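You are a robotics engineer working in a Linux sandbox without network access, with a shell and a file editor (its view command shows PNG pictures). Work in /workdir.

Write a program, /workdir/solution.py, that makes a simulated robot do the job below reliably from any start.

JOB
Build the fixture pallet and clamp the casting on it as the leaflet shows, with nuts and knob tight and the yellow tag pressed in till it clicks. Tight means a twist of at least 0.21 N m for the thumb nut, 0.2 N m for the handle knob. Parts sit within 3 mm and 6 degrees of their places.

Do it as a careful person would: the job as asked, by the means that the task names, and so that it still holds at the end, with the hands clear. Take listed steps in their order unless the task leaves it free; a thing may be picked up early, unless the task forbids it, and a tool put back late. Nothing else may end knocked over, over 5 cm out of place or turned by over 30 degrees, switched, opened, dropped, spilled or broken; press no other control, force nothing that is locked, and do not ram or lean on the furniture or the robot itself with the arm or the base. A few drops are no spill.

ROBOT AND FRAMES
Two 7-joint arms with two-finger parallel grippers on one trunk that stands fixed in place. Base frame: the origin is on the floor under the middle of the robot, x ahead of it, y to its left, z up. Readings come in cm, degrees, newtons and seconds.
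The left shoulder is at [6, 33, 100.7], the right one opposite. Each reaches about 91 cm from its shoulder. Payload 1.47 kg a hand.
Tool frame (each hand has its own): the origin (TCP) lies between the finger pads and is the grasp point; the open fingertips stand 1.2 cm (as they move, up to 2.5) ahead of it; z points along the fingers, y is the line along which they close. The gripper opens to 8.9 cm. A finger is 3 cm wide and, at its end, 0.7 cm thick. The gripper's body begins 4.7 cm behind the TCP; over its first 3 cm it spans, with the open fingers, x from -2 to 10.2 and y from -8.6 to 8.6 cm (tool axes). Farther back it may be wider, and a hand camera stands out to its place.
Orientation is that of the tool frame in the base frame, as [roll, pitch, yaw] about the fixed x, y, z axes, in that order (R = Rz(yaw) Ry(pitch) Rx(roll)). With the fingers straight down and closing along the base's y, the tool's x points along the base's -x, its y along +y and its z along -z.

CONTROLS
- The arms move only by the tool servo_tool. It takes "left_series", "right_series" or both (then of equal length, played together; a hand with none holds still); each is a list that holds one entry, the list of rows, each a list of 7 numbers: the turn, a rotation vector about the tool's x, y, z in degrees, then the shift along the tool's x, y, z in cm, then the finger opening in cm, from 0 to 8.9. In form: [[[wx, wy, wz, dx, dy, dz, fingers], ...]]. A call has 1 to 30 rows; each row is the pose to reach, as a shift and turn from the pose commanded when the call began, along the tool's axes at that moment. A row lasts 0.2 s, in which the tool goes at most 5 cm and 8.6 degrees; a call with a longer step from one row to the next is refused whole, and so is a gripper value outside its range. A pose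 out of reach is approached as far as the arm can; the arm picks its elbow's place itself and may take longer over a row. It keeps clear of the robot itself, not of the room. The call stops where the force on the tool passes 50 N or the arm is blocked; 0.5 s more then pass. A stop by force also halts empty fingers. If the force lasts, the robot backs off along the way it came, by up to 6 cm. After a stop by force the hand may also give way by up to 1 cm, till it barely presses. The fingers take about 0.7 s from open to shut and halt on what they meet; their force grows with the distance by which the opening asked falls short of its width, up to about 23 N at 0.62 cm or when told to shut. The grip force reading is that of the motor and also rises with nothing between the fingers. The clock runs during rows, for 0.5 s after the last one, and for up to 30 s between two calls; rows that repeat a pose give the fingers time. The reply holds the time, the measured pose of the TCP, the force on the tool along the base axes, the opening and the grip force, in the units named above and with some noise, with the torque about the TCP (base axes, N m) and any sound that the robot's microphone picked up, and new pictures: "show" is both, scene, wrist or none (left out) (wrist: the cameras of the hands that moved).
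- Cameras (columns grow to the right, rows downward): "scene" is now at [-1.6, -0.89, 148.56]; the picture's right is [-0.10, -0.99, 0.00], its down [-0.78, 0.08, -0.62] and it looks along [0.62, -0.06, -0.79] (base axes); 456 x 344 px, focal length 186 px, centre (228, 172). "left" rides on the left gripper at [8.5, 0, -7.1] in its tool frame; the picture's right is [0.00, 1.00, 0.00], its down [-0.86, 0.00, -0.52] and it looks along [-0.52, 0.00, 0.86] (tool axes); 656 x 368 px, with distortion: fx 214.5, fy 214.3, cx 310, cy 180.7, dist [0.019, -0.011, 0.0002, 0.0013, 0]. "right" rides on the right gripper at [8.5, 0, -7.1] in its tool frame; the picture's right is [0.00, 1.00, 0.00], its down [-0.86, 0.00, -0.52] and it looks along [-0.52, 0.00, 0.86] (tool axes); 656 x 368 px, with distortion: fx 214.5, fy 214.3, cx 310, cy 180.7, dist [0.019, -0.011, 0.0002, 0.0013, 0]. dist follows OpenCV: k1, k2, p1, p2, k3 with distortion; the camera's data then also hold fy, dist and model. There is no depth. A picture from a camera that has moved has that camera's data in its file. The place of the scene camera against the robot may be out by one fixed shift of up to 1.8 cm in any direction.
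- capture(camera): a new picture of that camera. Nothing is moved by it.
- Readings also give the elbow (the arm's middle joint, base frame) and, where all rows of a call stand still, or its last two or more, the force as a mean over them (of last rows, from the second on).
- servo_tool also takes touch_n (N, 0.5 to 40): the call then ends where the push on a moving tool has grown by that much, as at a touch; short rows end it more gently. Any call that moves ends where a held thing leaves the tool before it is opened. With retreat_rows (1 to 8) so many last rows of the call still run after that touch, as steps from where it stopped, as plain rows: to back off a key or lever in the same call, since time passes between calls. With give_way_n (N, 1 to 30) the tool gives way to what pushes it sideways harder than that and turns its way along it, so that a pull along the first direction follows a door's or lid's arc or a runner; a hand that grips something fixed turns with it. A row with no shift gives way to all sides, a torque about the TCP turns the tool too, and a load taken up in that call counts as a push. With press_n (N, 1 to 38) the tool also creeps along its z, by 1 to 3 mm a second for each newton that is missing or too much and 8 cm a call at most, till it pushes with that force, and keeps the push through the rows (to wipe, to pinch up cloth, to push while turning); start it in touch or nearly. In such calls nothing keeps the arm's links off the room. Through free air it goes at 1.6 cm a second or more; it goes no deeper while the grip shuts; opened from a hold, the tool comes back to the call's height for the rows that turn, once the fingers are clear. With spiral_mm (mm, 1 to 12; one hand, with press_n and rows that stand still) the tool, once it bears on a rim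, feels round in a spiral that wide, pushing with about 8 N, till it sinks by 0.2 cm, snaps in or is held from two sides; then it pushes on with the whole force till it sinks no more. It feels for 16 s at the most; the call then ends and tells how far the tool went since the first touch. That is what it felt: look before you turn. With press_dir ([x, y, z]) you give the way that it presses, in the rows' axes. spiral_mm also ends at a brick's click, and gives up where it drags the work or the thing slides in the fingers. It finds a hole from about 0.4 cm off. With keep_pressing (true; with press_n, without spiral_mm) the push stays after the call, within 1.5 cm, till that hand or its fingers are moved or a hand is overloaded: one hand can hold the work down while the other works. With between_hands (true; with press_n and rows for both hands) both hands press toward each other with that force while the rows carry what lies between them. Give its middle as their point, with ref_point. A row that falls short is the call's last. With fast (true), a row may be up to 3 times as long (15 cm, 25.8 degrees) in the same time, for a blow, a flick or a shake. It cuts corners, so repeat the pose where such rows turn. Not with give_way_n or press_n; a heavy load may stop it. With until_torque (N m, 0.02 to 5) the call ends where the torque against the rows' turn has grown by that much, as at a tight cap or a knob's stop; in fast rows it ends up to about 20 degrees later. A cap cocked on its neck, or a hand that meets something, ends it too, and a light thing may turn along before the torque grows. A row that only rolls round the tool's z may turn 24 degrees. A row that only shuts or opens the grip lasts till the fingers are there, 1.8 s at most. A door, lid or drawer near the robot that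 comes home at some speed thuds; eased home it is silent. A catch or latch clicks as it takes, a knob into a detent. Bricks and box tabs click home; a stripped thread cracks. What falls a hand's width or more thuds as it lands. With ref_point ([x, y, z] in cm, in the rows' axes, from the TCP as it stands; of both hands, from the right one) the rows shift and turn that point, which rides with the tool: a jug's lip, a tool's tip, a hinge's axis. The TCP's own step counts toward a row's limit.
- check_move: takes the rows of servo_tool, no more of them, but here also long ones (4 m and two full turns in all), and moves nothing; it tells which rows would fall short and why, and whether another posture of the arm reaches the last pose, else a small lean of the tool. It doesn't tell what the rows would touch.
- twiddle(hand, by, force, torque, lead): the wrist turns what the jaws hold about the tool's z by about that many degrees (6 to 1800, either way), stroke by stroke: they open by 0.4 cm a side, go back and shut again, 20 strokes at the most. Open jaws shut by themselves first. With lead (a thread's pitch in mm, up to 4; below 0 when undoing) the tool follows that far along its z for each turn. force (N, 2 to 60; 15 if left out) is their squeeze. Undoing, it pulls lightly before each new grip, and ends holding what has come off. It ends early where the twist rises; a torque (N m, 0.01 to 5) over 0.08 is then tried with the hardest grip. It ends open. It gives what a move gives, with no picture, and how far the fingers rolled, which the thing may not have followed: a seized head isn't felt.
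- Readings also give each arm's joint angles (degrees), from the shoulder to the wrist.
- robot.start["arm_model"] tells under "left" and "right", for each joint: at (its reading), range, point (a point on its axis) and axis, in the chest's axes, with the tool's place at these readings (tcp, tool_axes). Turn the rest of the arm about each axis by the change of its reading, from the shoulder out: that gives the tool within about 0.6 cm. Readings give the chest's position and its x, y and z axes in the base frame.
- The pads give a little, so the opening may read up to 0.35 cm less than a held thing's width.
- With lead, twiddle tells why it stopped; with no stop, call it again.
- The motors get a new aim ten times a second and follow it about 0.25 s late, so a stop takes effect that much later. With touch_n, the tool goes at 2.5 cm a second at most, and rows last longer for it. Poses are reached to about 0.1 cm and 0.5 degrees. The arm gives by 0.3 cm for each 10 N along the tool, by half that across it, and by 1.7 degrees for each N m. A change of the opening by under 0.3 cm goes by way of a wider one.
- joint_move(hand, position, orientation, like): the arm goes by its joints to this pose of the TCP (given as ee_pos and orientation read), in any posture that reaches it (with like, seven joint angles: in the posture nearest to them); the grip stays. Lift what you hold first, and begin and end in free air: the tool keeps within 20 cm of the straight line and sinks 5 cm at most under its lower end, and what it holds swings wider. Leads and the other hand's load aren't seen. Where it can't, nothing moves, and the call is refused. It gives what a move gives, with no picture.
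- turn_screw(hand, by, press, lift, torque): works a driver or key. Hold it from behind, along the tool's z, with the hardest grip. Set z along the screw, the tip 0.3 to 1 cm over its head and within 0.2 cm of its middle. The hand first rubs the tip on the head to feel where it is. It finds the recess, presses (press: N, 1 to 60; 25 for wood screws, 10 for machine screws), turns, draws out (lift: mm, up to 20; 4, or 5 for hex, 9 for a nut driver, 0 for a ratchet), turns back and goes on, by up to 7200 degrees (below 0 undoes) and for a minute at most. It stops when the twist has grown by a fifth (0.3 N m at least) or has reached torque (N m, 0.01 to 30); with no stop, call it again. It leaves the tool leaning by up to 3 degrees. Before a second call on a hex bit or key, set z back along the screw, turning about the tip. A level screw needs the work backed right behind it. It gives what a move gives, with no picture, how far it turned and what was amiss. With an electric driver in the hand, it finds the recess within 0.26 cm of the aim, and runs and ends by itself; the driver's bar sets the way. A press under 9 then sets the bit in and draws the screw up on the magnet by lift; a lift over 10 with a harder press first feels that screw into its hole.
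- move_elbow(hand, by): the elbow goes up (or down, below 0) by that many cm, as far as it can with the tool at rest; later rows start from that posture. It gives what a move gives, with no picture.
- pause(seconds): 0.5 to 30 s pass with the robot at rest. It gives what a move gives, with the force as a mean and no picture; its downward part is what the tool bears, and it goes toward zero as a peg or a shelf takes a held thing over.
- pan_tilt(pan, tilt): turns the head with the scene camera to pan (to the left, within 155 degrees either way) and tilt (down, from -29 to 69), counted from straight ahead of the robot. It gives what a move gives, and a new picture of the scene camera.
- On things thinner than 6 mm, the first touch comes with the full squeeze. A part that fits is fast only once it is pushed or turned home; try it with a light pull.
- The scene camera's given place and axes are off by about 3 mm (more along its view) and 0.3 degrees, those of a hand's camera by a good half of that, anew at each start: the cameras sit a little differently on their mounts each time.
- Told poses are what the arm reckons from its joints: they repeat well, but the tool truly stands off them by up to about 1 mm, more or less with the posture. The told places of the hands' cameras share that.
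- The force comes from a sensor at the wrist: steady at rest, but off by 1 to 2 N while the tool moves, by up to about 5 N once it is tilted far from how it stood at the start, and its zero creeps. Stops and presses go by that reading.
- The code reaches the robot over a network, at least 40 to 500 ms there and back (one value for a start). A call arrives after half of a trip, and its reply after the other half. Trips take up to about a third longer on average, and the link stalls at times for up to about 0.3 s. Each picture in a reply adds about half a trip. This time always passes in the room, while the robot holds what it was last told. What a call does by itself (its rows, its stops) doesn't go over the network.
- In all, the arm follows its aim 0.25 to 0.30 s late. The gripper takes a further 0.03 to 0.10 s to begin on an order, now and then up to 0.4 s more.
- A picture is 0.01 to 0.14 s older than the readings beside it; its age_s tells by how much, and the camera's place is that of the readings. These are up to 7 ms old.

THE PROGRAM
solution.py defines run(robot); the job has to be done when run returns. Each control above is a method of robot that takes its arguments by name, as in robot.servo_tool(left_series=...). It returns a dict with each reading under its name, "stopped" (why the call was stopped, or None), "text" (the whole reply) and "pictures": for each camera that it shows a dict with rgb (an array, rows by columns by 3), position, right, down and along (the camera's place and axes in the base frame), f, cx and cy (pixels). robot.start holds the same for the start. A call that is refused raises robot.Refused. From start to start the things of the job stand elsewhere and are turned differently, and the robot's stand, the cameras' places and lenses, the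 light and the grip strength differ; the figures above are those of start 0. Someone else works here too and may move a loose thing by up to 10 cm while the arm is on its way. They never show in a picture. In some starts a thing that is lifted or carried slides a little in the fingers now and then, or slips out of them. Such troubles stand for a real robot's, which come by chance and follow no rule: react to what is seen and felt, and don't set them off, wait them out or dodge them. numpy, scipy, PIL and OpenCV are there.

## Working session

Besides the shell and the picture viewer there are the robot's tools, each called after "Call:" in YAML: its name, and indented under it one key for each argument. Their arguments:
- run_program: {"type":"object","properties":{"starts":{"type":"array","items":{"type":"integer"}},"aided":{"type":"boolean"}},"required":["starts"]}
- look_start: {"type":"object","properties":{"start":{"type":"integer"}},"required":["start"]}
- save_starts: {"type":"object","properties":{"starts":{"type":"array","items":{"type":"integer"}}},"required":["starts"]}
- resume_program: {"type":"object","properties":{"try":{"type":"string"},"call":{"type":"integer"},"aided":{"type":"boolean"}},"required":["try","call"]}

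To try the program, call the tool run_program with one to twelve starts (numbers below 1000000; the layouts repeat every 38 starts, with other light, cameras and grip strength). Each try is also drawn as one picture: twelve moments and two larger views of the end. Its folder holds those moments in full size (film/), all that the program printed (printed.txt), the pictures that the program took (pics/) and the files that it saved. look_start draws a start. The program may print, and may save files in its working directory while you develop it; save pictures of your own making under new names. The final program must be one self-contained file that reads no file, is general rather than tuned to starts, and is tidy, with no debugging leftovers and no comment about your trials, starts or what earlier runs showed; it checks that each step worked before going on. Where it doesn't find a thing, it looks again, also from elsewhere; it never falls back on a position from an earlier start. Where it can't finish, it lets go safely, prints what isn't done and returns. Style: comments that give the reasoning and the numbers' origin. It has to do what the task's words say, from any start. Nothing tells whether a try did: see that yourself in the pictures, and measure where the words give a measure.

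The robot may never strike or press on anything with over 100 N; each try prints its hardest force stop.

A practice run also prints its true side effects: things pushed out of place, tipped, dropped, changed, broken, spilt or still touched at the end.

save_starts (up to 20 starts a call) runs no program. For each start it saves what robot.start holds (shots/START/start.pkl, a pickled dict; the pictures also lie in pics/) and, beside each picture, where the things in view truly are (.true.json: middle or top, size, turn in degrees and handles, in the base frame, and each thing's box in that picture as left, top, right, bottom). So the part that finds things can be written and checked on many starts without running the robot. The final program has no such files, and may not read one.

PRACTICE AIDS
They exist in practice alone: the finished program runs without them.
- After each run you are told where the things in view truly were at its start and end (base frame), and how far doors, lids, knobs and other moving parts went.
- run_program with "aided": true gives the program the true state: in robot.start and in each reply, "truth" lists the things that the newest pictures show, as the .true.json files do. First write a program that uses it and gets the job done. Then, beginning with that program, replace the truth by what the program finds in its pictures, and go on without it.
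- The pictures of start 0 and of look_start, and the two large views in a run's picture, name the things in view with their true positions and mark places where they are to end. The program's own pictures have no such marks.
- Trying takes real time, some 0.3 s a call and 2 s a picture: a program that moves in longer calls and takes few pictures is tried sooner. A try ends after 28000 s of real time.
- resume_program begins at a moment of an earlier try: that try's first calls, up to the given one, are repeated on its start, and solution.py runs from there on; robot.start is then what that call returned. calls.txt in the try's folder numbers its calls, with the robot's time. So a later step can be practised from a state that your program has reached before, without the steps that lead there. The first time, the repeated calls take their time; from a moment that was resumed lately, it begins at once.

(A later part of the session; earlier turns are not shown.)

```bash
cd /workdir; cat src/8_job.py
```

```text
# ---------------------------------------------------------------- the leaflet's steps

class Step:
    """One part to fit: its seat in the pallet's frame, and how far above the seat it first meets its bush or stud."""

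    def __init__(self, shape, guide, bottom, yaw=0.0, hole=0.0):
        self.shape, self.entry = shape, guide[2] - bottom
        self.seat = pose((guide[0], guide[1], bottom - shape.low)) @ spin(Z, yaw) @ pose((-hole, 0, 0))
        self.screwed = shape in (NUT, KNOB)
        self.lift = max(self.entry + 3, 13.6 - bottom)      # it has to get over the clamp studs
        self.drop = 0.35 if shape is WASHER else 0.0        # the pads reach below a washer


# Each part's bottom is the top of the one under it. The far posts go first, while the near ones are not yet in the way.
STEPS = ([Step(POST, bush, -1.1) for bush in BUSHES[:4]]
         + [Step(TAG, BUSHES[5], -0.6), Step(DATUM, BUSHES[4], -1.1)]
         + [Step(PILLAR, CENTRE_STUD, 0), Step(SPIGOT, CENTRE_STUD, 4.6), Step(NUT, CENTRE_STUD, 7.5)]
         + [Step(BLOCK, HANDLE_STUD, TONGUE, 90), Step(KNOB, HANDLE_STUD, TONGUE + 2.2)]
         + [Step(SLEEVE, stud, 0) for stud in CLAMP_STUDS]
         + [Step(CASTING, CENTRE_STUD, 5.5, 90)]
         + [Step(FINGER, stud, 8.9, bearing(-stud), -1.1) for stud in CLAMP_STUDS]
         + [Step(WASHER, stud, 9.9) for stud in CLAMP_STUDS]
         + [Step(NUT, stud, 10.4) for stud in CLAMP_STUDS])

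# The survey: each camera's x and y from the pallet's middle, and the tool's lean and roll. The pictures overlap all
# over the table and show the pallet from three sides for the calibration.
SURVEY = {'left': [(-5, 46, 0, 0), (5, 44, 25, 0), (-5, 26, 0, 0), (6, 14, 20, 0), (-4, 2, 0, -80), (-4, 8, 0, 70),
                   (-10, 34, 0, 50), (-14, 42, 0, -20), (5, 34, 25, 0)],
          'right': [(-5, -50, 0, 0), (6, -50, 25, 0), (6, -33, 25, 0), (-5, -32, 0, 0), (-16, -42, 0, -50), (-5, -24, 0, 50),
                    (7, -14, 25, 0), (-6, -6, 0, -70), (-6, 0, 0, 80)]}
PARKED = {'left': pose((36, 46, 108), turn(Z * 180) @ DOWN), 'right': pose((36, -46, 108), turn(Z * 180) @ DOWN)}
SIGHT = np.array([-0.515, 0, 0.857])    # where a hand's camera looks, in the tool frame
PITCH = 0.11                            # of the threads, as the nuts were seen to sink
TWIST = 0.3                             # N m: 0.21 is asked; the rest covers the torque sensor's error
# Where to try next when a part stands on the rim: rings about as close as the fit is loose.
PECKS = np.vstack([np.zeros((1, 3))] + [circle(0.08 * k, 0, 6 * k) for k in (1, 2, 3)])


class Job:
    def __init__(self, robot):
        self.robot, self.world = robot, None
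        self.arms = {side: Arm(robot, side) for side in SIDES}

    # ---------------------------------------------------------------- getting about

    def obstacles(self, *without):
        return Obstacles(self.world.heights(without))

    def above(self, arm, tool):
        """The pose over tool from which the hand, with what it holds, can travel freely."""
        load = apply(arm.hold, arm.held.shape.surface[::3]) if arm.held else None
        return raised(tool, self.obstacles().lifts(tool[None], arm.opening, load)[0])

    def travel(self, arm, goal, **options):
        """Takes a hand up, across and down to goal, once the other hand is out of the way."""
        for other in self.arms.values():
            if other is not arm and difference(other.at, PARKED[other.side])[0] > 3:
                self.fly(other, PARKED[other.side])
        self.fly(arm, goal, **options)

    def fly(self, arm, goal, **options):
        way = arm.way_to(goal)
        load = apply(arm.hold, arm.held.shape.surface[::3]) if arm.held else None
        need = way[:, 2, 3] + self.obstacles().lifts(way, arm.opening, load)
        # The way climbs gently and has a single crest, so that cutting its corners costs no clearance.
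        along = np.linalg.norm(way[:, :2, 3] - way[0, :2, 3], axis=1)
        need = (need - 0.6 * abs(along[:, None] - along)).max(1)
        way[:, 2, 3] = np.minimum(np.maximum.accumulate(need), np.maximum.accumulate(need[::-1])[::-1])
        pace = 0.55 if arm.held and arm.held.shape is CASTING else 1.0
        legs = [paced(leg, step * pace, 8 * pace) for leg, step in (([arm.at, way[0]], 3), (way, 4.5), ([way[-1], goal], 2.5))]
        arm.aim = arm.at
        # The last pose is held for a row: a picture is older than its readings.
        if follow({arm: np.concatenate(legs + [[goal]])}, **options)['stopped']:
            raise Mishap(f'the {arm.side} hand was stopped on its way')

    def withdraw(self, arm):
        """Straight up into free air."""
        arm.line(self.above(arm, arm.aim))

    # ---------------------------------------------------------------- looking

    def sweep(self, pallet):
        """Both cameras' pictures of the whole table, from 29 cm above it."""
        views = {side: [] for side in SIDES}
        for stations in zip(*SURVEY.values()):
            paths = {}
            for (side, arm), (x, y, lean, roll) in zip(self.arms.items(), stations):
                eye = np.r_[pallet[:2, 3] + (x, y), 103]
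                axes = reaching(side, eye, lean, roll)
                goals = pose(eye - axes @ CAMERA - np.outer(np.arange(30), unit((eye - SHOULDERS[side]) * (1, 1, 0))), axes)
                goal = goals[np.argmax(posture(side, goals)[0] < 62)]       # drawn in till it is within reach
                arm.aim, paths[arm] = arm.at, np.concatenate([paced(arm.way_to(goal)), [goal]])
            follow(paths, show='wrist')
            for side, arm in self.arms.items():
                views[side].append(arm.view())
        return views

    def survey(self):
        """Finds the pallet, the cameras' true mounts, the rack, the leaflet and the parts."""
        follow({arm: paced(arm.way_to(PARKED[side])) for side, arm in self.arms.items()})
        for pan in (0, 12, -12):
            scene = View(self.robot.pan_tilt(pan=pan, tilt=48)['pictures']['scene'])
            rough = rough_pallet(scene)
            if rough is not None:
                views = self.sweep(rough)
                pallet, errors, sightings = calibrate(views, rough)
                if sightings >= 6:
                    break
        else:
            raise Mishap('the pallet is not to be seen')
        scene.told[:3, 3] += pallet[:3, 3] - rough[:3, 3]
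        for side, arm in self.arms.items():
            arm.mount, arm.error = views[side][0].mount, errors[side]
            arm.read(arm.reply)
            for view in views[side]:
                view.told[:3, 3] -= arm.error
        views = views['left'] + views['right']
        self.world = World(pallet)
        self.world.find_rack(views)
        self.world.find_leaflet(views, scene)
        self.world.identify(self.world.things, views)
        note('survey', pallet[:3, 3], bearing(pallet[:3, 0]), errors, sightings, self.world)  # dev

    def survey_again(self):
        for arm in self.arms.values():
            self.fly(arm, PARKED[arm.side])
        views = sum(self.sweep(self.world.pallet).values(), [])
        self.world.find_rack(views)
        self.world.identify([thing for thing in self.world.things if not thing.placed], views)
        note('survey again', self.world)  # dev

    def look_at(self, place, seen=(), distance=17):
        """A picture of a place, from a side that differs from those already seen."""
        choices, obstacles = [], self.obstacles()
        lean, roll = grid((0, 20, 40), np.arange(-150, 151, 30)).T
        for side, arm in self.arms.items():
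            axes = reaching(side, place, lean, roll)
            tools = pose(place - axes @ (CAMERA + distance * SIGHT), axes)
            tools = raised(tools, obstacles.lifts(tools, OPEN))
            eyes = apply(tools, [CAMERA])[:, 0]
            far, turned = difference(tools, arm.at)
            cost = strain(side, tools) + far / 25 + turned / 180 + np.linalg.norm(eyes - place, axis=1) / 8 \
                + ramp(angle(eyes - place, Z), 35, 70) * 3
            cost += 4 * ramp(-np.min([angle(eyes - place, v.eye - place) for v in seen] + [np.full(len(eyes), 90)], 0), -45, 0)
            sight = place + (eyes - place)[:, None] * np.linspace(0.25, 0.9, 12)[:, None]
            cost += 3 * (sight[..., 2] < obstacles.top(sight, 0.8)).any(1)
            choices.append((cost.min(), side, tools[cost.argmin()]))
        cost, side, tool = min(choices, key=lambda choice: choice[0])
        if not np.isfinite(cost):
            raise Mishap('a place is out of sight')
        self.travel(self.arms[side], tool, show='wrist')
        return self.arms[side].view()

    def seek(self, thing, place, views=()):
        """Looks for a thing that was moved or dropped near place; if it isn't there, all over the table."""
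        views = list(views)
        for _ in range(2):
            views.append(self.look_at(place, views, 27))
            self.world.identify([thing], views, place, 16)
            note('seek', thing)  # dev
            if thing.merit > 0.75 * SURE[thing.shape]:
                return
        self.survey_again()

    def confirm(self, thing, view):
        """Corrects a thing's pose from a close picture; one in doubt is also seen from another side."""
        world, shape, place = self.world, thing.shape, thing.place
        world.hide([view], world.others(thing))
        T, score = world.refine(shape, thing.pose, [view], 0.25)
        snap(f'look {score:.2f} was {thing.merit:.2f} {T[:3, 3] - place}', shape, T, view)  # dev
        stayed = np.linalg.norm(T[:3, 3] - place) < 0.7 and score > max(0.5 * thing.merit, 0.2)
        if stayed and (thing.checked or abs(T[2, 2]) > 0.999 and world.sure(Thing(shape, T, score + 0.08))):
            thing.pose, thing.checked = thing.pose if thing.leaning else T, True
        else:
            views = [view, self.look_at(place, [view])]
            world.identify([thing], views, place, 3)
            note('second look', thing)  # dev
            [snap(f'second {thing.merit:.2f}', shape, thing.pose, v) for v in views if thing.pose is not None]  # dev
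            thing.checked = thing.merit > 0.55 * SURE[shape]
            if not thing.checked:
                self.seek(thing, place, views)
        self.notice(view, thing)

    def notice(self, view, known):
        """Follows up other loose things that the picture no longer shows where they were."""
        world = self.world
        for thing in world.others(known):
            if thing.placed or thing.shape is CASTING or np.linalg.norm(view.eye - thing.place) > 28:
                continue
            world.hide([view], world.others(thing))
            if view.sees(apply(thing.pose, thing.shape.surface[::5])).all() and \
                    world.refine(thing.shape, thing.pose, [view], 0.2)[1] < 0.3 * thing.merit:
                found = world.search(thing.shape, [view], world.others(thing), thing.place, 12, count=1)
                note('notice', thing, found[:1])  # dev
                if found and found[0].merit > 0.9 * SURE[thing.shape]:
                    thing.pose, thing.merit, thing.leaning, thing.checked = found[0].pose, found[0].merit, False, False

    def feel_hold(self, arm, view, sideways, down, pitch):
        """Corrects how the part sits in the fingers, which leave it free only in the plane of the pads.

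        One picture hardly tells a slide down from one sideways. So first only the likely freedoms are fitted, and
        any other change is believed only if it fits clearly better.
        """
        shape, start = arm.held.shape, arm.at @ arm.hold
        level = unit(np.cross(arm.at[:3, 1], Z))
        axes = np.transpose([level, arm.at[:3, 1], np.cross(level, arm.at[:3, 1])])
        best, to_beat = start, max(merit(shape, start[None], [view], held=True)[0], 0.15)
        scores = [to_beat]  # dev
        for reach, gain in (((sideways, 0, down, 0, pitch, 0), 0.04), ((0.25, 0, 0.5, 0, 7, 0), 0.15)):
            T, score = fit(shape, start, [view], reach, axes, 8, held=True)
            scores += [score, (T[:3, 3] - start[:3, 3]) @ axes, round(turn_of(T[:3, :3] @ start[:3, :3].T) @ axes[:, 1], 1)]  # dev
            if score > to_beat + gain:
                best, to_beat = T, score
        snap(f'hold {to_beat:.2f} {(best[:3, 3] - start[:3, 3]) @ axes} ' + ' '.join(str(np.round(x, 2)) for x in scores), shape, best, view, start)  # dev
        arm.hold = inverse(arm.at) @ best

    def bush_offset(self, view, seat):
        """The arm's error at this posture, from how the bushes near the seat appear shifted."""
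        shifts, weights = [np.zeros(3)], [0.1]
        for k, u, v in sight_bushes(view, self.world.pallet, 0.4):
            bush, ray = self.world.on_pallet(BUSHES[k]), view.pose[:3, :3] @ inverse(view.K) @ (u, v, 1)
            shifts.append(view.eye + ray * (bush[2] - view.eye[2]) / ray[2] - bush)
            weights.append(1 / (1 + np.linalg.norm((bush - seat[:3, 3])[:2]) / 3))
            note('  bush', k, shifts[-1], weights[-1])  # dev
        return np.average(shifts, 0, weights)

    # ---------------------------------------------------------------- taking and putting

    def fetch(self, planner, things):
        """Picks up the best of the things; returns the plan that it was picked up for."""
        looked = None
        for _ in range(7):
            things = [thing for thing in things if thing.pose is not None]
            if not things:
                raise Mishap(f'no {planner.shape.name} is to be seen')
            plan = planner.best(things)
            note('plan', plan)  # dev
            if not np.isfinite(plan.cost):
                self.make_room(things)
                continue
            arm, thing = self.arms[plan.side], plan.thing
            arm.opening = OPEN
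            hover = self.above(arm, plan.grasp)
            far, turned = difference(arm.at, hover)
            # A picture from where the hand now is cancels most of the arm's and the camera's errors.
            if looked == (thing, arm) and thing.checked and far < 6 and turned < 35:
                self.pick(arm, plan)
                return plan
            self.travel(arm, hover, show='wrist')
            self.confirm(thing, arm.view())
            looked = thing, arm
            things = [thing] if thing.checked else [t for t in self.world.things if t.shape is thing.shape and not t.placed]
        raise Mishap(f'the {planner.shape.name} does not hold still in the pictures')

    def make_room(self, things):
        """Moves aside the neighbour that keeps the fingers from the things."""
        pairs = [(np.linalg.norm(other.place - thing.place) - other.shape.radius, thing, other) for thing in things
                 for other in self.world.others(thing) if not other.placed and other.shape is not CASTING]
        for distance, thing, other in sorted(pairs, key=lambda pair: pair[0]):
            planner = Planner(self.world, self.arms, other.shape, None, 0)
            if distance < 9 and np.isfinite(planner.best([other]).cost):
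                self.set_down(self.fetch(planner, [other]))
                return
        raise Mishap(f'there is no way to grip the {things[0].shape.name}')

    def pick(self, arm, plan):
        thing, grasp = plan.thing, plan.grasp
        roomy = self.obstacles(thing).room(grasp[None], hand_points(plan.width, plan.width + 4 * CLEARANCE)[0], 0.2)[0] > 0.12
        arm.opening = min(plan.width + (4 if roomy else 2) * CLEARANCE, OPEN)
        # Quickly to 1 cm over whatever stands near the fingers, and from there by feel.
        near = raised(grasp, 1 - min(self.obstacles().room(grasp[None], hand_points(plan.width, OPEN)[0], 1.6)[0], -1))
        over = raised(near, max(arm.at[2, 3] - near[2, 3], 0))
        arm.aim = arm.at
        follow({arm: np.concatenate([paced([arm.at, over]), [over], paced([over, near], 2.5)])})
        arm.settle(near)
        if arm.lower(grasp[2, 3] + 0.08, 7, 0.5) > 0.3:
            thing.checked = False
            raise Mishap(f'the fingers met something on the way to the {thing.shape.name}')
        arm.grip(0, show='wrist')
        error = inverse(arm.at) @ grasp
        note('gripped', arm.gap, error[:3, 3], turn_of(error[:3, :3]))  # dev
        if not -0.4 < arm.gap - plan.width < 0.3:
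            arm.grip(min(max(plan.width, arm.gap) + 2 * CLEARANCE, OPEN))
            thing.checked = False
            raise Mishap(f'the fingers did not close well on the {thing.shape.name}')
        arm.held, arm.hold, arm.width = thing, pose(error[:3, 3] * (1, 0, 1), turn(turn_of(error[:3, :3]) * Y)) @ plan.hold, float(arm.gap)
        if thing.shape is CASTING:
            arm.hold = arm.hold @ inverse(SAGGING)
        else:
            self.feel_hold(arm, arm.view(), 0.1, 0.1 * thing.leaning, 6 * thing.leaning)
        thing.pose, thing.checked = None, False
        # Slowly at first, since it may be on a pin or in a hole.
        arm.line(raised(arm.aim, {SLEEVE: 4, CASTING: 7}.get(thing.shape, 1.5)), 1.0)

    def still_held(self, arm):
        if abs(arm.gap - arm.width) > 0.35:
            raise Mishap(f'the {arm.held.shape.name} slipped from the fingers')

    def carry(self, arm, goal, height):
        """Brings the held part to that height over goal and sees how it sits in the fingers now."""
        self.still_held(arm)
        self.travel(arm, raised(goal, height) @ inverse(arm.hold), show='wrist')
        self.still_held(arm)
        view = arm.view()
        if arm.held.shape is not CASTING:
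            self.feel_hold(arm, view, 0, 0.15, 0)
            return view
        for reach in (0.7, 0.2):        # its sag changes as the hand leans to level it
            T, score = fit(CASTING, arm.at @ arm.hold, [view], np.array([1, 1, 1, 6, 6, 4]) * reach, rounds=12)
            snap(f'casting {score:.2f} {(T - arm.at @ arm.hold)[:3, 3]} {turn_of(T[:3, :3] @ (arm.at @ arm.hold)[:3, :3].T)}', CASTING, T, view)  # dev
            if score < 0.3:
                raise Mishap('the casting is not seen well in the hand')
            arm.hold = inverse(arm.at) @ T
            arm.aim = arm.at
            arm.line(raised(goal, height if reach > 0.5 else 4) @ inverse(arm.hold), 1.0, 2.5)
            arm.grip(0, show='wrist')
            view = arm.view()
        arm.hold = inverse(arm.at) @ fit(CASTING, arm.at @ arm.hold, [view], (0.15, 0.15, 0.15, 1, 1, 1), rounds=10)[0]
        return view

    def let_go(self, arm, T):
        """Opens the fingers, leaving the part at T, and returns a picture of it from above."""
        thing, arm.held = arm.held, None
        thing.pose, thing.leaning = T, False
        arm.grip(min(arm.gap + 2 * CLEARANCE + 0.1, OPEN))
        self.withdraw(arm)
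        arm.grip(OPEN, show='wrist')
        return arm.view()

    def set_down(self, plan):
        """Puts the held part on a free spot, to be gripped anew."""
        arm = self.arms[plan.side]
        self.carry(arm, plan.goal, 3)
        tool = plan.goal @ inverse(arm.hold)
        arm.settle(raised(tool, 0.6))
        arm.lower(tool[2, 3] - 0.2, 4, 0.2)
        self.let_go(arm, pose((*(arm.at @ arm.hold)[:2, 3], plan.goal[2, 3]), plan.goal[:3, :3]))

    def insert(self, arm, step, seat):
        """Lowers the held part into its bush or onto its stud; returns how far above the seat it stays."""
        tool = seat @ inverse(arm.hold)
        arm.settle(raised(tool, step.entry + 0.35))
        caught = step.entry - (0.12 if step.screwed else 0.4)
        for peck in PECKS @ turn(Z * bearing(tool[:3, 0])).T:
            if peck.any():
                up = raised(arm.aim, 0.25)
                follow({arm: np.array([up, pose((*(tool[:2, 3] + peck[:2]), up[2, 3]), tool[:3, :3])])})
            left = arm.lower(tool[2, 3] + step.drop, 5, 0.3 if step.entry < 2 else 0.5)
            note(f'  insert peck {peck[:2]} left {left:.2f} of {step.entry:.2f}', (arm.at - tool)[:2, 3], arm.force)  # dev
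            self.still_held(arm)
            if left + step.drop < caught:
                return left if left < 0.2 or step.screwed else arm.lower(tool[2, 3] + step.drop, 12)
        raise Mishap(f'the {step.shape.name} does not go in')

    def click(self, arm, seat):
        """Presses the tag home, harder and harder till it is heard to click."""
        for force in (15, 25, 35):
            arm.lower((seat @ inverse(arm.hold))[2, 3] - 1.3, force, 0.15)
            note('  press', force, arm.at @ arm.hold[:, 3] - seat[:, 3], arm.heard)  # dev
            if 'click' in arm.heard:
                return
        note('the tag did not click')  # dev

    # ---------------------------------------------------------------- screwing

    def start_thread(self, arm, seat):
        """Turns the held nut with a light push till a pull shows that the thread has caught."""
        middle = (arm.at @ arm.hold)[:3, 3]
        for _ in range(4):
            arc = pose(middle) @ spin(Z, -np.arange(10, 201, 10)) @ pose(-middle) @ arm.aim
            free = np.isfinite(strain(arm.side, arc) + self.obstacles().cost(arc, arm.width))
            degrees = max(10 * np.argmin(np.r_[free, False]), 50)
            arm.line(raised(arm.aim, -0.13))        # 4 N, by the arm's give
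            turned, _ = arm.swivel(middle, degrees, PITCH * degrees / 360, until_torque=0.15)
            pushing = arm.force[2]
            arm.line(raised(arm.aim, 0.13))
            before = arm.force[2]
            arm.line(raised(arm.aim, 0.22))
            note(f'  thread turned {turned:.0f} push {pushing} then {before} pull {arm.force[2]}', arm.at @ arm.hold[:, 3] - seat[:, 3])  # dev
            self.still_held(arm)
            if before - arm.force[2] > 2.5:
                arm.line(raised(arm.aim, -0.22))
                return (arm.at @ arm.hold)[:3, 3]
            arm.swivel(middle, -turned)
            arm.lower(arm.at[2, 3] - 1, 4, 0.2)
        raise Mishap(f'the {arm.held.shape.name} does not take the thread')

    def screwing_grip(self, thing, seat, arm):
        """The hand, its pose at the seat and the stroke that turn a nut fastest."""
        holds, _, costs = grips(thing.shape)
        poses = variants(thing.shape, seat)
        centred = np.linalg.norm(np.cross(holds[:, :3, 3] - Z * np.mean(HANDLES[thing.shape][0][2:]), holds[:, :3, 2]), axis=1) < 0.6
        table = handling(thing.shape, poses, self.obstacles(thing), 1.5, centred)
        stroke = 15 * room_to_turn(table)
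        straight = (holds[:, 2, 2] < -0.999) & (abs(holds[:, 0, 3]) < 0.01)
        seconds = 360 * (0.4 / np.where(straight, 24, 8) + 4 / np.maximum(stroke, 1))       # for one turn
        cost = seconds / 8 + 0.3 * table + 2 * costs + 2 * (np.array(SIDES) != arm.side)[:, None, None]
        k, p, g = np.unravel_index(cost.argmin(), cost.shape)
        if not np.isfinite(cost.min()) or stroke[k, p, g] < 15:
            raise Mishap(f'there is no room to turn the {thing.shape.name}')
        return self.arms[SIDES[k]], poses[p] @ holds[g], stroke[k, p, g]

    def tighten(self, thing, seat, arm):
        """Runs a nut that has caught down its thread, stroke by stroke, till it resists with TWIST."""
        middle, height = thing.place.copy(), thing.place[2] - seat[2, 3]
        width = HANDLES[thing.shape][0][1]
        former = arm
        arm, tool, stroke = self.screwing_grip(thing, pose((*middle[:2], seat[2, 3])), arm)
        note('screwing', arm.side, stroke, angle(tool[:3, 2], -Z), height)  # dev
        arm.opening = width + 2 * CLEARANCE + 0.1
        self.travel(arm, raised(tool, height + 2))
        arm.settle(raised(tool, height + 2))
        if arm.lower(tool[2, 3] + height + 0.08, 7, 0.5) > 0.3:
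            raise Mishap(f'the fingers met something on the way to the {thing.shape.name}')
        arm.aim = pose((*tool[:2, 3], arm.aim[2, 3]), tool[:3, :3])
        total, tight = 0, False
        while not tight:
            if total > 360 * 16:
                raise Mishap(f'the {thing.shape.name} does not get tight')
            arm.grip(0)
            if abs(arm.gap - width) > 0.35:
                raise Mishap(f'the {thing.shape.name} is not on its stud')
            closed = arm.force  # dev
            turned, stopped = arm.swivel(middle, stroke, until_torque=0.12)
            note(f'  stroke {total:.0f}+{turned:.0f} {stopped} h {height:.2f}', closed, arm.force, arm.torque)  # dev
            stops = 0
            while stopped and stroke - turned > 10 and not tight:
                more, stopped = arm.swivel(middle, min(stroke - turned, 120), pace=5, until_torque=TWIST)
                turned, stops = turned + more, stops + stopped
                note(f'   slow +{more:.0f} {stopped}', arm.force, arm.torque, arm.heard)  # dev
                tight = stops == 2
            total += turned
            arm.grip(width + 2 * CLEARANCE + 0.1)
            if not tight:
                sink = min(height, PITCH * turned / 360)
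                arm.swivel(middle, -turned)
                arm.line(raised(arm.aim, -sink)) if sink > 0.01 else None
                height -= sink
        thing.pose = seat
        self.withdraw(arm)
        arm.grip(OPEN, show='wrist')
        return arm.view()

    # ---------------------------------------------------------------- the job

    def seated(self, thing, step, seat, view):
        """Makes sure from pictures that the part is on its seat; returns how far above it stands, or None if it's gone."""
        views = [view]
        for _ in range(2):
            self.world.hide(views, [other for other in self.world.others(thing) if other.pose[2, 3] > seat[2, 3]
                                    or np.linalg.norm((other.place - seat[:3, 3])[:2]) > 3])
            reach = (0.06, 0.06, 0.2, 0, 0, 0 if step.shape.round else 3)
            T, score = max((fit(step.shape, raised(seat, up), views, reach, rounds=6) for up in span(0, step.entry, 0.8)),
                           key=lambda result: result[1] - 0.05 * (result[0][2, 3] > seat[2, 3] + 0.3))
            snap(f'seated {score:.2f} {(T - seat)[:3, 3]} {difference(T, seat)[1]:.1f}', step.shape, T, views[-1], seat)  # dev
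            if score > 0.55 * SURE[step.shape] and T[2, 3] < seat[2, 3] + 0.3:
                break
            if len(views) == 1:
                views.append(self.look_at(seat[:3, 3], views))
        return T[2, 3] - seat[2, 3] if score > 0.4 * SURE[step.shape] else None

    def fit_part(self, step):
        world = self.world
        seat = world.pallet @ step.seat
        planner = Planner(world, self.arms, step.shape, raised(seat, step.drop), step.lift, step.screwed)
        things = [thing for thing in world.things if thing.shape is step.shape and not thing.placed]
        if all(thing.pose is None for thing in things):
            self.survey_again()
        for _ in range(5):
            plan = self.fetch(planner, things)
            if plan.final:
                break
            self.set_down(plan)
            things = [plan.thing]
        else:
            raise Mishap(f'the {step.shape.name} does not come to lie well')
        arm, thing = self.arms[plan.side], plan.thing
        goal = raised(plan.goal, -step.drop)
        view = self.carry(arm, goal, 7.5 if step.shape is CASTING else step.entry + (3.5 if step.entry < 2 else 2))
        if step.seat[2, 3] + step.shape.low < 0 and step.shape is not BLOCK:
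            goal = pose(self.bush_offset(view, goal)) @ goal
        left = self.insert(arm, step, goal)
        if step.shape is TAG:
            self.click(arm, goal)
        if step.screwed:
            middle = self.start_thread(arm, goal)
            thing.pose, arm.held = pose(middle), None
            arm.grip(arm.gap + 2 * CLEARANCE + 0.1)
            view = self.tighten(thing, seat, arm)
        else:
            view = self.let_go(arm, seat)
        proud = self.seated(thing, step, seat, view)
        note('fitted', step.shape.name, left, proud)  # dev
        thing.placed = True

    def recover(self):
        """After a mishap: the hands go up, and what they hold is put down or, if it has fallen, looked for."""
        for arm in self.arms.values():
            arm.aim = arm.at
            self.withdraw(arm)
            thing = arm.held
            if thing and abs(arm.gap - arm.width) < 0.35:
                self.put_aside(arm)
            arm.held = None
            arm.grip(OPEN)
            if thing and thing.pose is None:
                self.seek(thing, np.r_[arm.at[:2, 3], TABLE + 2])

    def put_aside(self, arm):
        thing = arm.held
        spots, _ = Planner(self.world, self.arms, thing.shape, None, 0).spots(thing, 20)
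        now = arm.at @ arm.hold
        goals = self.world.settled(thing.shape, pose(np.reshape(spots, (-1, 3)), now[:3, :3]))
        tools = goals @ inverse(arm.hold)
        cost = strain(arm.side, raised(tools, 8)) + self.obstacles().cost(tools, arm.width) + difference(tools, arm.at)[0] / 30
        if len(cost) and np.isfinite(cost.min()):
            self.set_down(Plan(0, thing, arm.side, now, 0, goals[cost.argmin()], False))


def run(robot):
    job, left = Job(robot), list(STEPS)
    begin(job, left)  # dev
    try:
        job.survey()
        while left:
            checkpoint(job, left[0])  # dev
            for attempt in range(5):
                try:
                    if attempt:
                        job.recover()
                    job.fit_part(left[0])
                    break
                except (Mishap, robot.Refused) as mishap:
                    print(f'{left[0].shape.name}: {mishap}')
                    note('MISHAP', mishap)  # dev
            else:
                raise Mishap('giving up')
            left.pop(0)
    except (Mishap, robot.Refused) as mishap:
        print(f'Stopped: {mishap}. Not done:', ', '.join(step.shape.name for step in left))
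    for arm in job.arms.values():
        job.fly(arm, PARKED[arm.side])
```

```bash
cd /workdir; cat src/5_find.py
```

```text
# ---------------------------------------------------------------- the table and what lies on it

# The studs in the pallet's frame: x, y and the height of the tip over the plate.
CENTRE_STUD, HANDLE_STUD = np.array([0, 0, 8.45]), np.array([-15.2, 0, 2.75])
CLAMP_STUDS = np.array([[9.5, 7.55, 11.55], [-9.5, -7.55, 11.55]])
DOWELS = np.array([[-15.2, 3.2, 0.9], [-15.2, -3.2, 0.9]])
TONGUE = -0.3           # the top of the pallet's tongue against the plate
CELL = 0.2              # of the height map

UPRIGHT, LYING, ON_SIDE, INVERTED = np.eye(3), turn(Y * 90), turn(X * 90), turn(X * 180)
PROPPED = turn(Y * 61)      # a nut or the tag on the rims of both its head and its stem
# How each part can rest: its axes, and the turn about the vertical after which it looks the same (0: any turn).
RESTS = {
    POST: [(UPRIGHT, 0), (LYING, 360), (INVERTED, 0)],
    TAG: [(UPRIGHT, 0), (INVERTED, 0), (LYING, 360), (PROPPED, 360)],
    DATUM: [(UPRIGHT, 0), (LYING, 360)],
    PILLAR: [(UPRIGHT, 0), (LYING, 180)],
    SPIGOT: [(UPRIGHT, 0), (INVERTED, 0)],
    NUT: [(UPRIGHT, 0), (LYING, 360), (INVERTED, 0), (PROPPED, 360)],
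    BLOCK: [(UPRIGHT, 180), (ON_SIDE, 180)],
    KNOB: [(UPRIGHT, 0), (INVERTED, 0), (LYING, 360)],
    SLEEVE: [(UPRIGHT, 0), (LYING, 180)],
    CASTING: [(UPRIGHT, 36)],
    FINGER: [(UPRIGHT, 360), (ON_SIDE, 360)],
    WASHER: [(UPRIGHT, 0)],
}


# The merit that a part usually exceeds when it is fitted in the right attitude.
SURE = {POST: 0.5, TAG: 0.55, DATUM: 0.5, PILLAR: 0.7, SPIGOT: 0.65, NUT: 0.58, BLOCK: 0.6, KNOB: 0.42, SLEEVE: 0.55,
        CASTING: 0.65, FINGER: 0.62, WASHER: 0.7}
INVENTORY = [POST] * 4 + [NUT] * 3 + [SLEEVE, FINGER, WASHER] * 2 + [TAG, DATUM, PILLAR, SPIGOT, BLOCK, KNOB, CASTING]


class Thing:
    def __init__(self, shape, T=None, merit=0.0):
        self.shape, self.pose, self.merit = shape, T, merit
        self.leaning = self.checked = self.placed = False

    @property
    def place(self):
        return self.pose[:3, 3]


class World:
    """What is known of the table: the pallet, the rack, the leaflet and the parts."""

    def __init__(self, pallet):
        self.pallet, self.rack, self.leaflet = pallet, None, None
        self.things = [Thing(shape) for shape in INVENTORY]
        self.blanks = []        # (shape, place) where a closer look showed no such part

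    def on_pallet(self, point):
        return apply(self.pallet, [point])[0]

    def others(self, thing=None):
        return [other for other in self.things if other.pose is not None and other is not thing]

    def on_rack(self, places):
        return apply(self.rack, np.pad(places, ((0, 0), (0, 1))))

    def on_table(self, points, margin=0):
        """The table runs from 24.5 before the pallet's middle and 60 to either side; the leaflet closes it off."""
        x, y, _ = np.moveaxis(apply(inverse(self.pallet), points), -1, 0)
        inside = (x > margin - 24.5) & (x < 32) & (abs(y) < 60 - margin)
        if self.leaflet is not None:
            q = apply(inverse(self.leaflet), points)
            inside &= (q[..., 2] > margin) | (abs(q[..., 1]) > 23.5 + margin)
        return inside

    def floor(self, points, shape=None):
        """The height of the table, rack, pallet or casting that a part of that shape would rest on at points."""
        x, y, _ = np.moveaxis(apply(inverse(self.pallet), points), -1, 0)
        height = np.where((abs(x) < 12.5) & (abs(y) < 8.75), PLATE,
                          np.where((abs(x + 15) < 2.7) & (abs(y) < 4.6), PLATE + TONGUE, TABLE))
        if self.rack is not None:
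            q = apply(inverse(self.rack), points)
            height = np.where((abs(q[..., 0]) < 15.5) & (abs(q[..., 1]) < 13.5), TABLE + 1.6, height)
        casting = self.things[-1]
        if casting.pose is not None and shape is not CASTING:
            inside = np.linalg.norm(points[..., :2] - casting.place[:2], axis=-1) < 9.1
            height = np.where(inside, casting.place[2] - 1.2, height)
        return height

    def gap(self, shape, poses):
        """How far the part hangs over what is under it (below 0: sinks in). Stems and washers may be in the rack."""
        inner = apply(poses, shape.surface * (0.9, 0.9, 1))     # a hair's overlap with an edge bears nothing
        gap = (apply(poses, shape.surface)[..., 2] - self.floor(inner, shape)).min(-1)
        if self.rack is not None:
            local = apply(inverse(self.rack), poses[:, :3, 3])[:, None, :2]
            upright = poses[:, 2, 2] > 0.97
            if shape in (POST, TAG, DATUM):
                gap += (shape.solids[0][1] - shape.low) * (upright & (np.linalg.norm(local - RACK_HOLES, axis=2).min(1) < 0.6))
            if shape is WASHER:     # the pins have a collar 0.8 high
                gap -= 0.8 * (np.linalg.norm(local - RACK_PINS, axis=2).min(1) < 0.6)
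        return gap

    def settled(self, shape, poses):
        return pose(poses[:, :3, 3] - np.outer(self.gap(shape, poses), Z), poses[:, :3, :3])

    def find_rack(self, views):
        places = grid(span(-25, 25, 2), span(-55, 55, 2), [TABLE + 0.8 - PLATE])
        poses = self.pallet @ pose(places)
        start = poses[match(RACK, poses, views, 3, 4)[1].argmax()]
        start, _ = fit(RACK, start, views, (2, 2, 0, 0, 0, 5))
        self.rack, score = fit(RACK, start, views, (0.4, 0.4, 0, 0, 0, 1.5))
        if score < 0.25:
            self.rack = None
        return self.rack is not None

    def find_leaflet(self, views, scene):
        """It stands behind the pallet, leaning back by 30 degrees; the head sees all of it, the hands its foot."""
        sheet = spin(Y, -60) @ pose((15.9, 0, 0))
        starts = grid(span(12, 34, 1), span(-36, 36, 1.5), span(-20, 20, 4))
        poses = self.pallet @ pose(np.c_[starts[:, :2], np.full(len(starts), TABLE - PLATE)],
                                   turn(np.outer(starts[:, 2], Z))) @ sheet
        best = poses[np.argsort(-merit(LEAFLET, poses, [scene], 1.5, 2))[:200]]
        start = best[merit(LEAFLET, best, views + [scene], 3, 2).argmax()]
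        self.leaflet, score = fit(LEAFLET, start, views + [scene], (1, 1.2, 0, 0, 0, 3), rounds=9)
        return score

    def studs(self):
        return apply(self.pallet, np.vstack([CENTRE_STUD, HANDLE_STUD, CLAMP_STUDS, DOWELS]))

    def heights(self, without=()):
        """A map of the top of everything; cell (i, j) lies at x = i CELL, y = j CELL - 100."""
        top = np.full((int(130 / CELL), int(200 / CELL)), TABLE, np.float32)

        def cover(points, height):
            outline = cv2.convexHull(np.round((points[:, 1::-1] + (100, 0)) / CELL).astype(np.int32))
            x, y, w, h = cv2.boundingRect(outline)
            patch = top[max(y, 0):y + h, max(x, 0):x + w]
            mask = np.zeros(patch.shape, np.uint8)
            if mask.size:
                cv2.fillConvexPoly(mask, outline - np.int32([max(x, 0), max(y, 0)]), 1)
                patch[mask > 0] = np.maximum(patch[mask > 0], height)

        cover(apply(self.pallet, grid((-12.5, 12.5), (-8.75, 8.75), [0])), PLATE)
        cover(apply(self.pallet, grid((-17.7, 0), (-4.6, 4.6), [0])), PLATE + TONGUE)
        cover(apply(self.pallet, grid((-18.5, 15), (-10, 10), [0])), TABLE + 1.8)      # the rail under it
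        for sign in (1, -1):        # what stands on the neighbouring tables
            cover(apply(self.pallet, grid((-25, 50), (70 * sign, 80 * sign), [0])), TABLE + 22)
        for x, y, z in self.studs():
            cover(circle(0.4, 0, 8, x, y), z)
        if self.rack is not None:
            cover(apply(self.rack, grid((-15.5, 15.5), (-13.5, 13.5), [0])), TABLE + 1.6)
            for x, y in RACK_PINS:
                cover(apply(self.rack, circle(0.4, 0, 8, x, y)), TABLE + (2.9 if x < 0 else 5.0))
        if self.leaflet is not None:
            for up in span(-15.5, 15.5, 1.0):       # in strips, with 0.5 to spare and the stand behind
                strip = apply(self.leaflet, grid([up], (-21.5, 21.5), [0.5]))
                cover(np.vstack([strip, strip + 12 * unit(self.leaflet[:3, 0] * (1, 1, 0))]), strip[0, 2] + 0.9)
        for thing in self.things:
            if thing.pose is None or thing in without:
                continue
            if thing.shape is CASTING:
                for a in range(0, 360, 6):
                    for inner, height in ((9.0, 1.7), (8.0, -0.4)):     # the wall thickens towards the floor
                        cover(apply(thing.pose @ spin(Z, a), grid((inner, 10.1), (-0.6, 0.6), [0])), thing.place[2] + height)
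                for x, y, _ in LUGS:
                    cover(apply(thing.pose, circle(0.65, 1.7, 8, x, y)), thing.place[2] + 1.7)
                cover(apply(thing.pose, circle(9.1, 0, 40)), thing.place[2] - 1.2)
                cover(apply(thing.pose, circle(4.75, 0, 24)), thing.place[2] - 0.8)
                continue
            for size, low, high in thing.shape.solids + ([(0.87, 1, 2.7)] if thing.shape.ball else []):
                points = apply(thing.pose, grid((-size[0], size[0]), (-size[1], size[1]), (low, high)) if np.ndim(size)
                               else np.vstack([circle(size, low, 16), circle(size, high, 16)]))
                cover(points, points[:, 2].max())
        return top

    def hide(self, views, others):
        """Marks in the views what the tall ones among the other parts cover."""
        bodies = [apply(thing.pose, thing.shape.surface[::3]) for thing in others if thing.shape is not CASTING]
        bodies = [points for points in bodies if points[:, 2].max() > TABLE + 4]
        for view in views:
            view.hide(bodies)

    def possible(self, shape, poses, others):
        """Which poses lie on the table and clear of the studs, of the other parts and of the rack's and pallet's sides."""
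        points = apply(poses, shape.inside[::2])
        clear = self.on_table(poses[:, None, :3, 3]) & (points[..., 2] > self.floor(points, shape) - 0.1)
        for other in others:
            if np.linalg.norm(poses[:, :3, 3] - other.place, axis=1).min() < shape.radius + other.shape.radius + 1:
                local = apply(inverse(other.pose), points)
                clear &= ~other.shape.holds(local, 0.15)
                if other.shape is CASTING:      # something may have fallen into it, but not into its wall
                    clear &= (abs(np.hypot(local[..., 0], local[..., 1]) - 9.6) > 1.3) | (local[..., 2] < -3)
        pins = self.studs()[:4, :2]
        if self.rack is not None and shape not in (WASHER, SLEEVE):
            pins = np.vstack([pins, self.on_rack(RACK_PINS)[:, :2]])
        apart_by = np.linalg.norm(poses[:, None, :2, 3] - pins, axis=2).min(1)
        return clear.all(1) & ((apart_by > 0.9) | (poses[:, 2, 3] > PLATE + 3))

    def refine(self, shape, start, views, slack=0.4, leaning=False):
        """Fits a part near start: resting as it is there or, if leaning, in any attitude that touches the floor."""
        views = nearest(views, start[:3, 3])
        if not views:
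            return start, -1.0
        swing = np.degrees(slack / shape.radius) * 1.2
        if leaning:
            return fit(shape, start, views, (slack, slack, slack, swing, swing, 0 if shape.round else swing),
                       start[:3, :3], rounds=9, cost=lambda T: 0.4 * np.maximum(abs(self.gap(shape, T)) - 0.15, 0))
        still = shape.round and abs(start[2, 2]) > 0.99
        for _ in range(2):      # once more if it turns out to stand on something else
            T, score = fit(shape, start, views, (slack, slack, 0, 0, 0, 0 if still else swing))
            start = self.settled(shape, T[None])[0]
            if abs(start[2, 3] - T[2, 3]) < 0.1:
                return T, score
        return T, score - 0.1

    def polish(self, shape, start, views):
        """Like refine, from five starts: an edge is easily taken for its shadow's or for the next one of the part."""
        starts = pose(np.vstack([np.zeros(3), circle(0.6, 0, 4) @ turn(Z * bearing(start[:3, 0] + start[:3, 2])).T])) @ start
        return max((self.refine(shape, T, views, 0.25) for T in starts), key=lambda result: result[1])

    def sure(self, thing):
        """Whether a thing fits well, and is not a small one so near an edge that it may be leaning on it."""
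        edge = np.ptp(self.floor(apply(thing.pose, thing.shape.surface * 1.35))) > 0.5
        return thing.merit > SURE[thing.shape] and not (edge and thing.shape in (NUT, TAG, FINGER))

    def lean(self, thing, views):
        """Tries whether a part that fits poorly at rest fits better leaning, as against the rack's edge."""
        shape = thing.shape
        views = nearest(views, thing.place)
        poses = pose(thing.place + RANDOM.normal(0, 0.5, (2500, 3)), Rotation.random(2500, RANDOM).as_matrix())
        poses = self.settled(shape, poses)
        poses = poses[np.argsort(-merit(shape, poses, views, 1.5, 2))]
        starts = [thing.pose] + list(poses[:3])
        T, score = max((self.refine(shape, start, views, 0.3, True) for start in starts), key=lambda r: r[1])
        # Chance alone gains a little from a slight lean.
        if score > thing.merit + (0.15 if abs(T[2, :3] if shape is FINGER else T[2, 2]).max() > 0.97 else 0.05):
            thing.pose, thing.merit, thing.leaning = T, score - 0.05, True

    def search(self, shape, views, others, near=None, radius=14, rests=None, count=3):
        """Candidates for a part, best first, from a sweep over the ways it can rest at every free place."""
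        step = 1.0 if shape is BLOCK else 0.6
        places = apply(self.pallet, grid(span(-25, 32, step), span(-60, 60, step), [TABLE - PLATE]))
        places = places[self.on_table(places) & (near is None or np.linalg.norm(places[:, :2] - near[:2], axis=1) < radius)]
        places[:, 2] = self.floor(places, shape)
        found = []
        for axes, period in rests or RESTS[shape]:
            middles = places - Z * (shape.surface @ axes.T)[:, 2].min()
            if self.rack is not None and axes is UPRIGHT and shape in (WASHER, SLEEVE, POST, TAG, DATUM):
                fixtures = self.on_rack(RACK_PINS if shape in (WASHER, SLEEVE) else RACK_HOLES)
                middles = np.vstack([middles, self.settled(shape, pose(fixtures))[:, :3, 3]])
            yaws = np.arange(0, period, min(20, 50 / shape.radius)) if period and shape is not CASTING else [0]
            # Where every turn has to be tried, only the likelier places can be afforded.
            middles = middles[promising(shape, middles, views, 2000 if len(yaws) > 1 else None)]
            poses = pose(middles[:, None], turn(np.outer(yaws, Z)) @ axes).reshape(-1, 4, 4)
            poses = poses[self.possible(shape, poses, others)] if len(poses) else poses
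            if not len(poses):
                continue
            poses = poses[np.argsort(-merit(shape, poses, views, 3, 4))[:1500]]
            poses = poses[np.argsort(-merit(shape, poses, views, 1.5, 2))]
            for _ in range(count):
                if len(poses):
                    thing = Thing(shape, *self.refine(shape, poses[0], views))
                    if period == 360 and thing.merit > 0.2:     # the sweep is too coarse to tell the ends apart
                        other = Thing(shape, *self.refine(shape, end_for_end(shape, thing.pose), views))
                        thing = max(thing, other, key=lambda t: t.merit)
                    if 0.25 < thing.merit < SURE[shape] + 0.1:
                        thing = max(thing, Thing(shape, *self.polish(shape, thing.pose, views)), key=lambda t: t.merit)
                    thing.merit -= 0.15 * sum(s is shape and np.linalg.norm(p - thing.place) < 3 for s, p in self.blanks)
                    if self.possible(shape, thing.pose[None], others)[0]:
                        found.append(thing)
                    poses = poses[np.linalg.norm(poses[:, :2, 3] - poses[0, :2, 3], axis=1) > 1.5]
        return sorted(found, key=lambda thing: -thing.merit)

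    def identify(self, wanted, views, near=None, radius=14):
        """Gives poses to the wanted things, as far as the views show them.

        Parts that are easily told go first, since each takes its place from the rest. Standing posts hide much,
        so they come early; lying ones are hard to see and come late.
        """
        for thing in wanted:
            thing.pose, thing.merit, thing.checked = None, 0.0, False
        order = [CASTING], [BLOCK], [SPIGOT], [PILLAR], [SLEEVE], [WASHER], [DATUM], [POST], [FINGER], [NUT, TAG], [POST], [KNOB]
        for i, kinds in enumerate(order):
            early = kinds in order[i + 1:]
            group = [thing for thing in wanted if thing.shape in kinds and thing.pose is None]
            if not group:
                continue
            others = self.others()
            shapes = [shape for shape in kinds if any(thing.shape is shape for thing in group)]
            self.hide(views, others)
            found = []
            for stage in ['upright'] + ([] if early else ['fallen', 'leaning']):
                for shape in shapes:
                    rests = RESTS[shape][:1] if stage == 'upright' else RESTS[shape][1:]
                    if stage != 'leaning' and rests:
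                        found += self.search(shape, views, others, near, radius, rests, len(group) + 2)
                if stage == 'leaning':
                    for thing in apart(found)[:len(group) + 1]:
                        if thing.shape in (PILLAR, FINGER, NUT, TAG, WASHER, DATUM) and thing.merit > -0.1 and not self.sure(thing):
                            for twin in [Thing(shape, thing.pose, -1.0) for shape in shapes if shape is not thing.shape] + [thing]:
                                self.lean(twin, views)
                                found.append(twin)
                best = apart(found, [thing.shape for thing in group])
                if sum(map(self.sure, best)) == len(group):
                    break
            for thing in group:
                mine = next((t for t in best if t.shape is thing.shape and t.merit > (0.9 if early else 0.45) * SURE[t.shape]), None)
                if mine:
                    best.remove(mine)
                    thing.pose, thing.merit, thing.leaning = mine.pose, mine.merit, mine.leaning


def apart(candidates, shapes=None):
    """The best candidates that don't overlap; with shapes, one for each entry at the most."""
    kept, shapes = [], shapes and list(shapes)
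    for thing in sorted(candidates, key=lambda t: -t.merit / SURE[t.shape]):
        inside = apply(thing.pose, np.vstack([thing.shape.inside, [0, 0, 0]]))
        if (shapes is None or thing.shape in shapes) and \
                not any(k.shape.holds(apply(inverse(k.pose), inside), 0.2).mean() > 0.2 for k in kept):
            kept.append(thing)
            if shapes is not None:
                shapes.remove(thing.shape)
    return kept


def end_for_end(shape, T):
    """The same lying part with its ends swapped, its main body staying where it is."""
    middle = pose(Z * np.mean(shape.solids[0][1:]))
    body = T @ middle
    return pose(body[:3, 3], turn(Z * 180) @ body[:3, :3]) @ inverse(middle)


def nearest(views, place, count=4):
    return sorted((v for v in views if v.sees(place)[0]), key=lambda v: np.linalg.norm(v.eye - place))[:count]


def promising(shape, middles, views, count):
    """Indices of the middles that are worth a closer look: of the part's colour, with edges round about."""
    sums = np.zeros((3, len(middles)))
    for view in views:
        shown = np.flatnonzero(view.sees(middles))
        if len(shown):
            u, v, _ = view.project(middles[shown])
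            sums[:, shown] += sample(view.around(shape.colour), u[None], v[None])[0].T
    colour, busy = sums[:2] / (sums[2] + 0.01)
    if count is None and shape.colour in ('light', 'steel'):       # they have the table's colour
        return np.flatnonzero(sums[2] > 0.5)
    order = np.argsort(-busy * colour)[:count]
    return order[colour[order] > 0.2]
```

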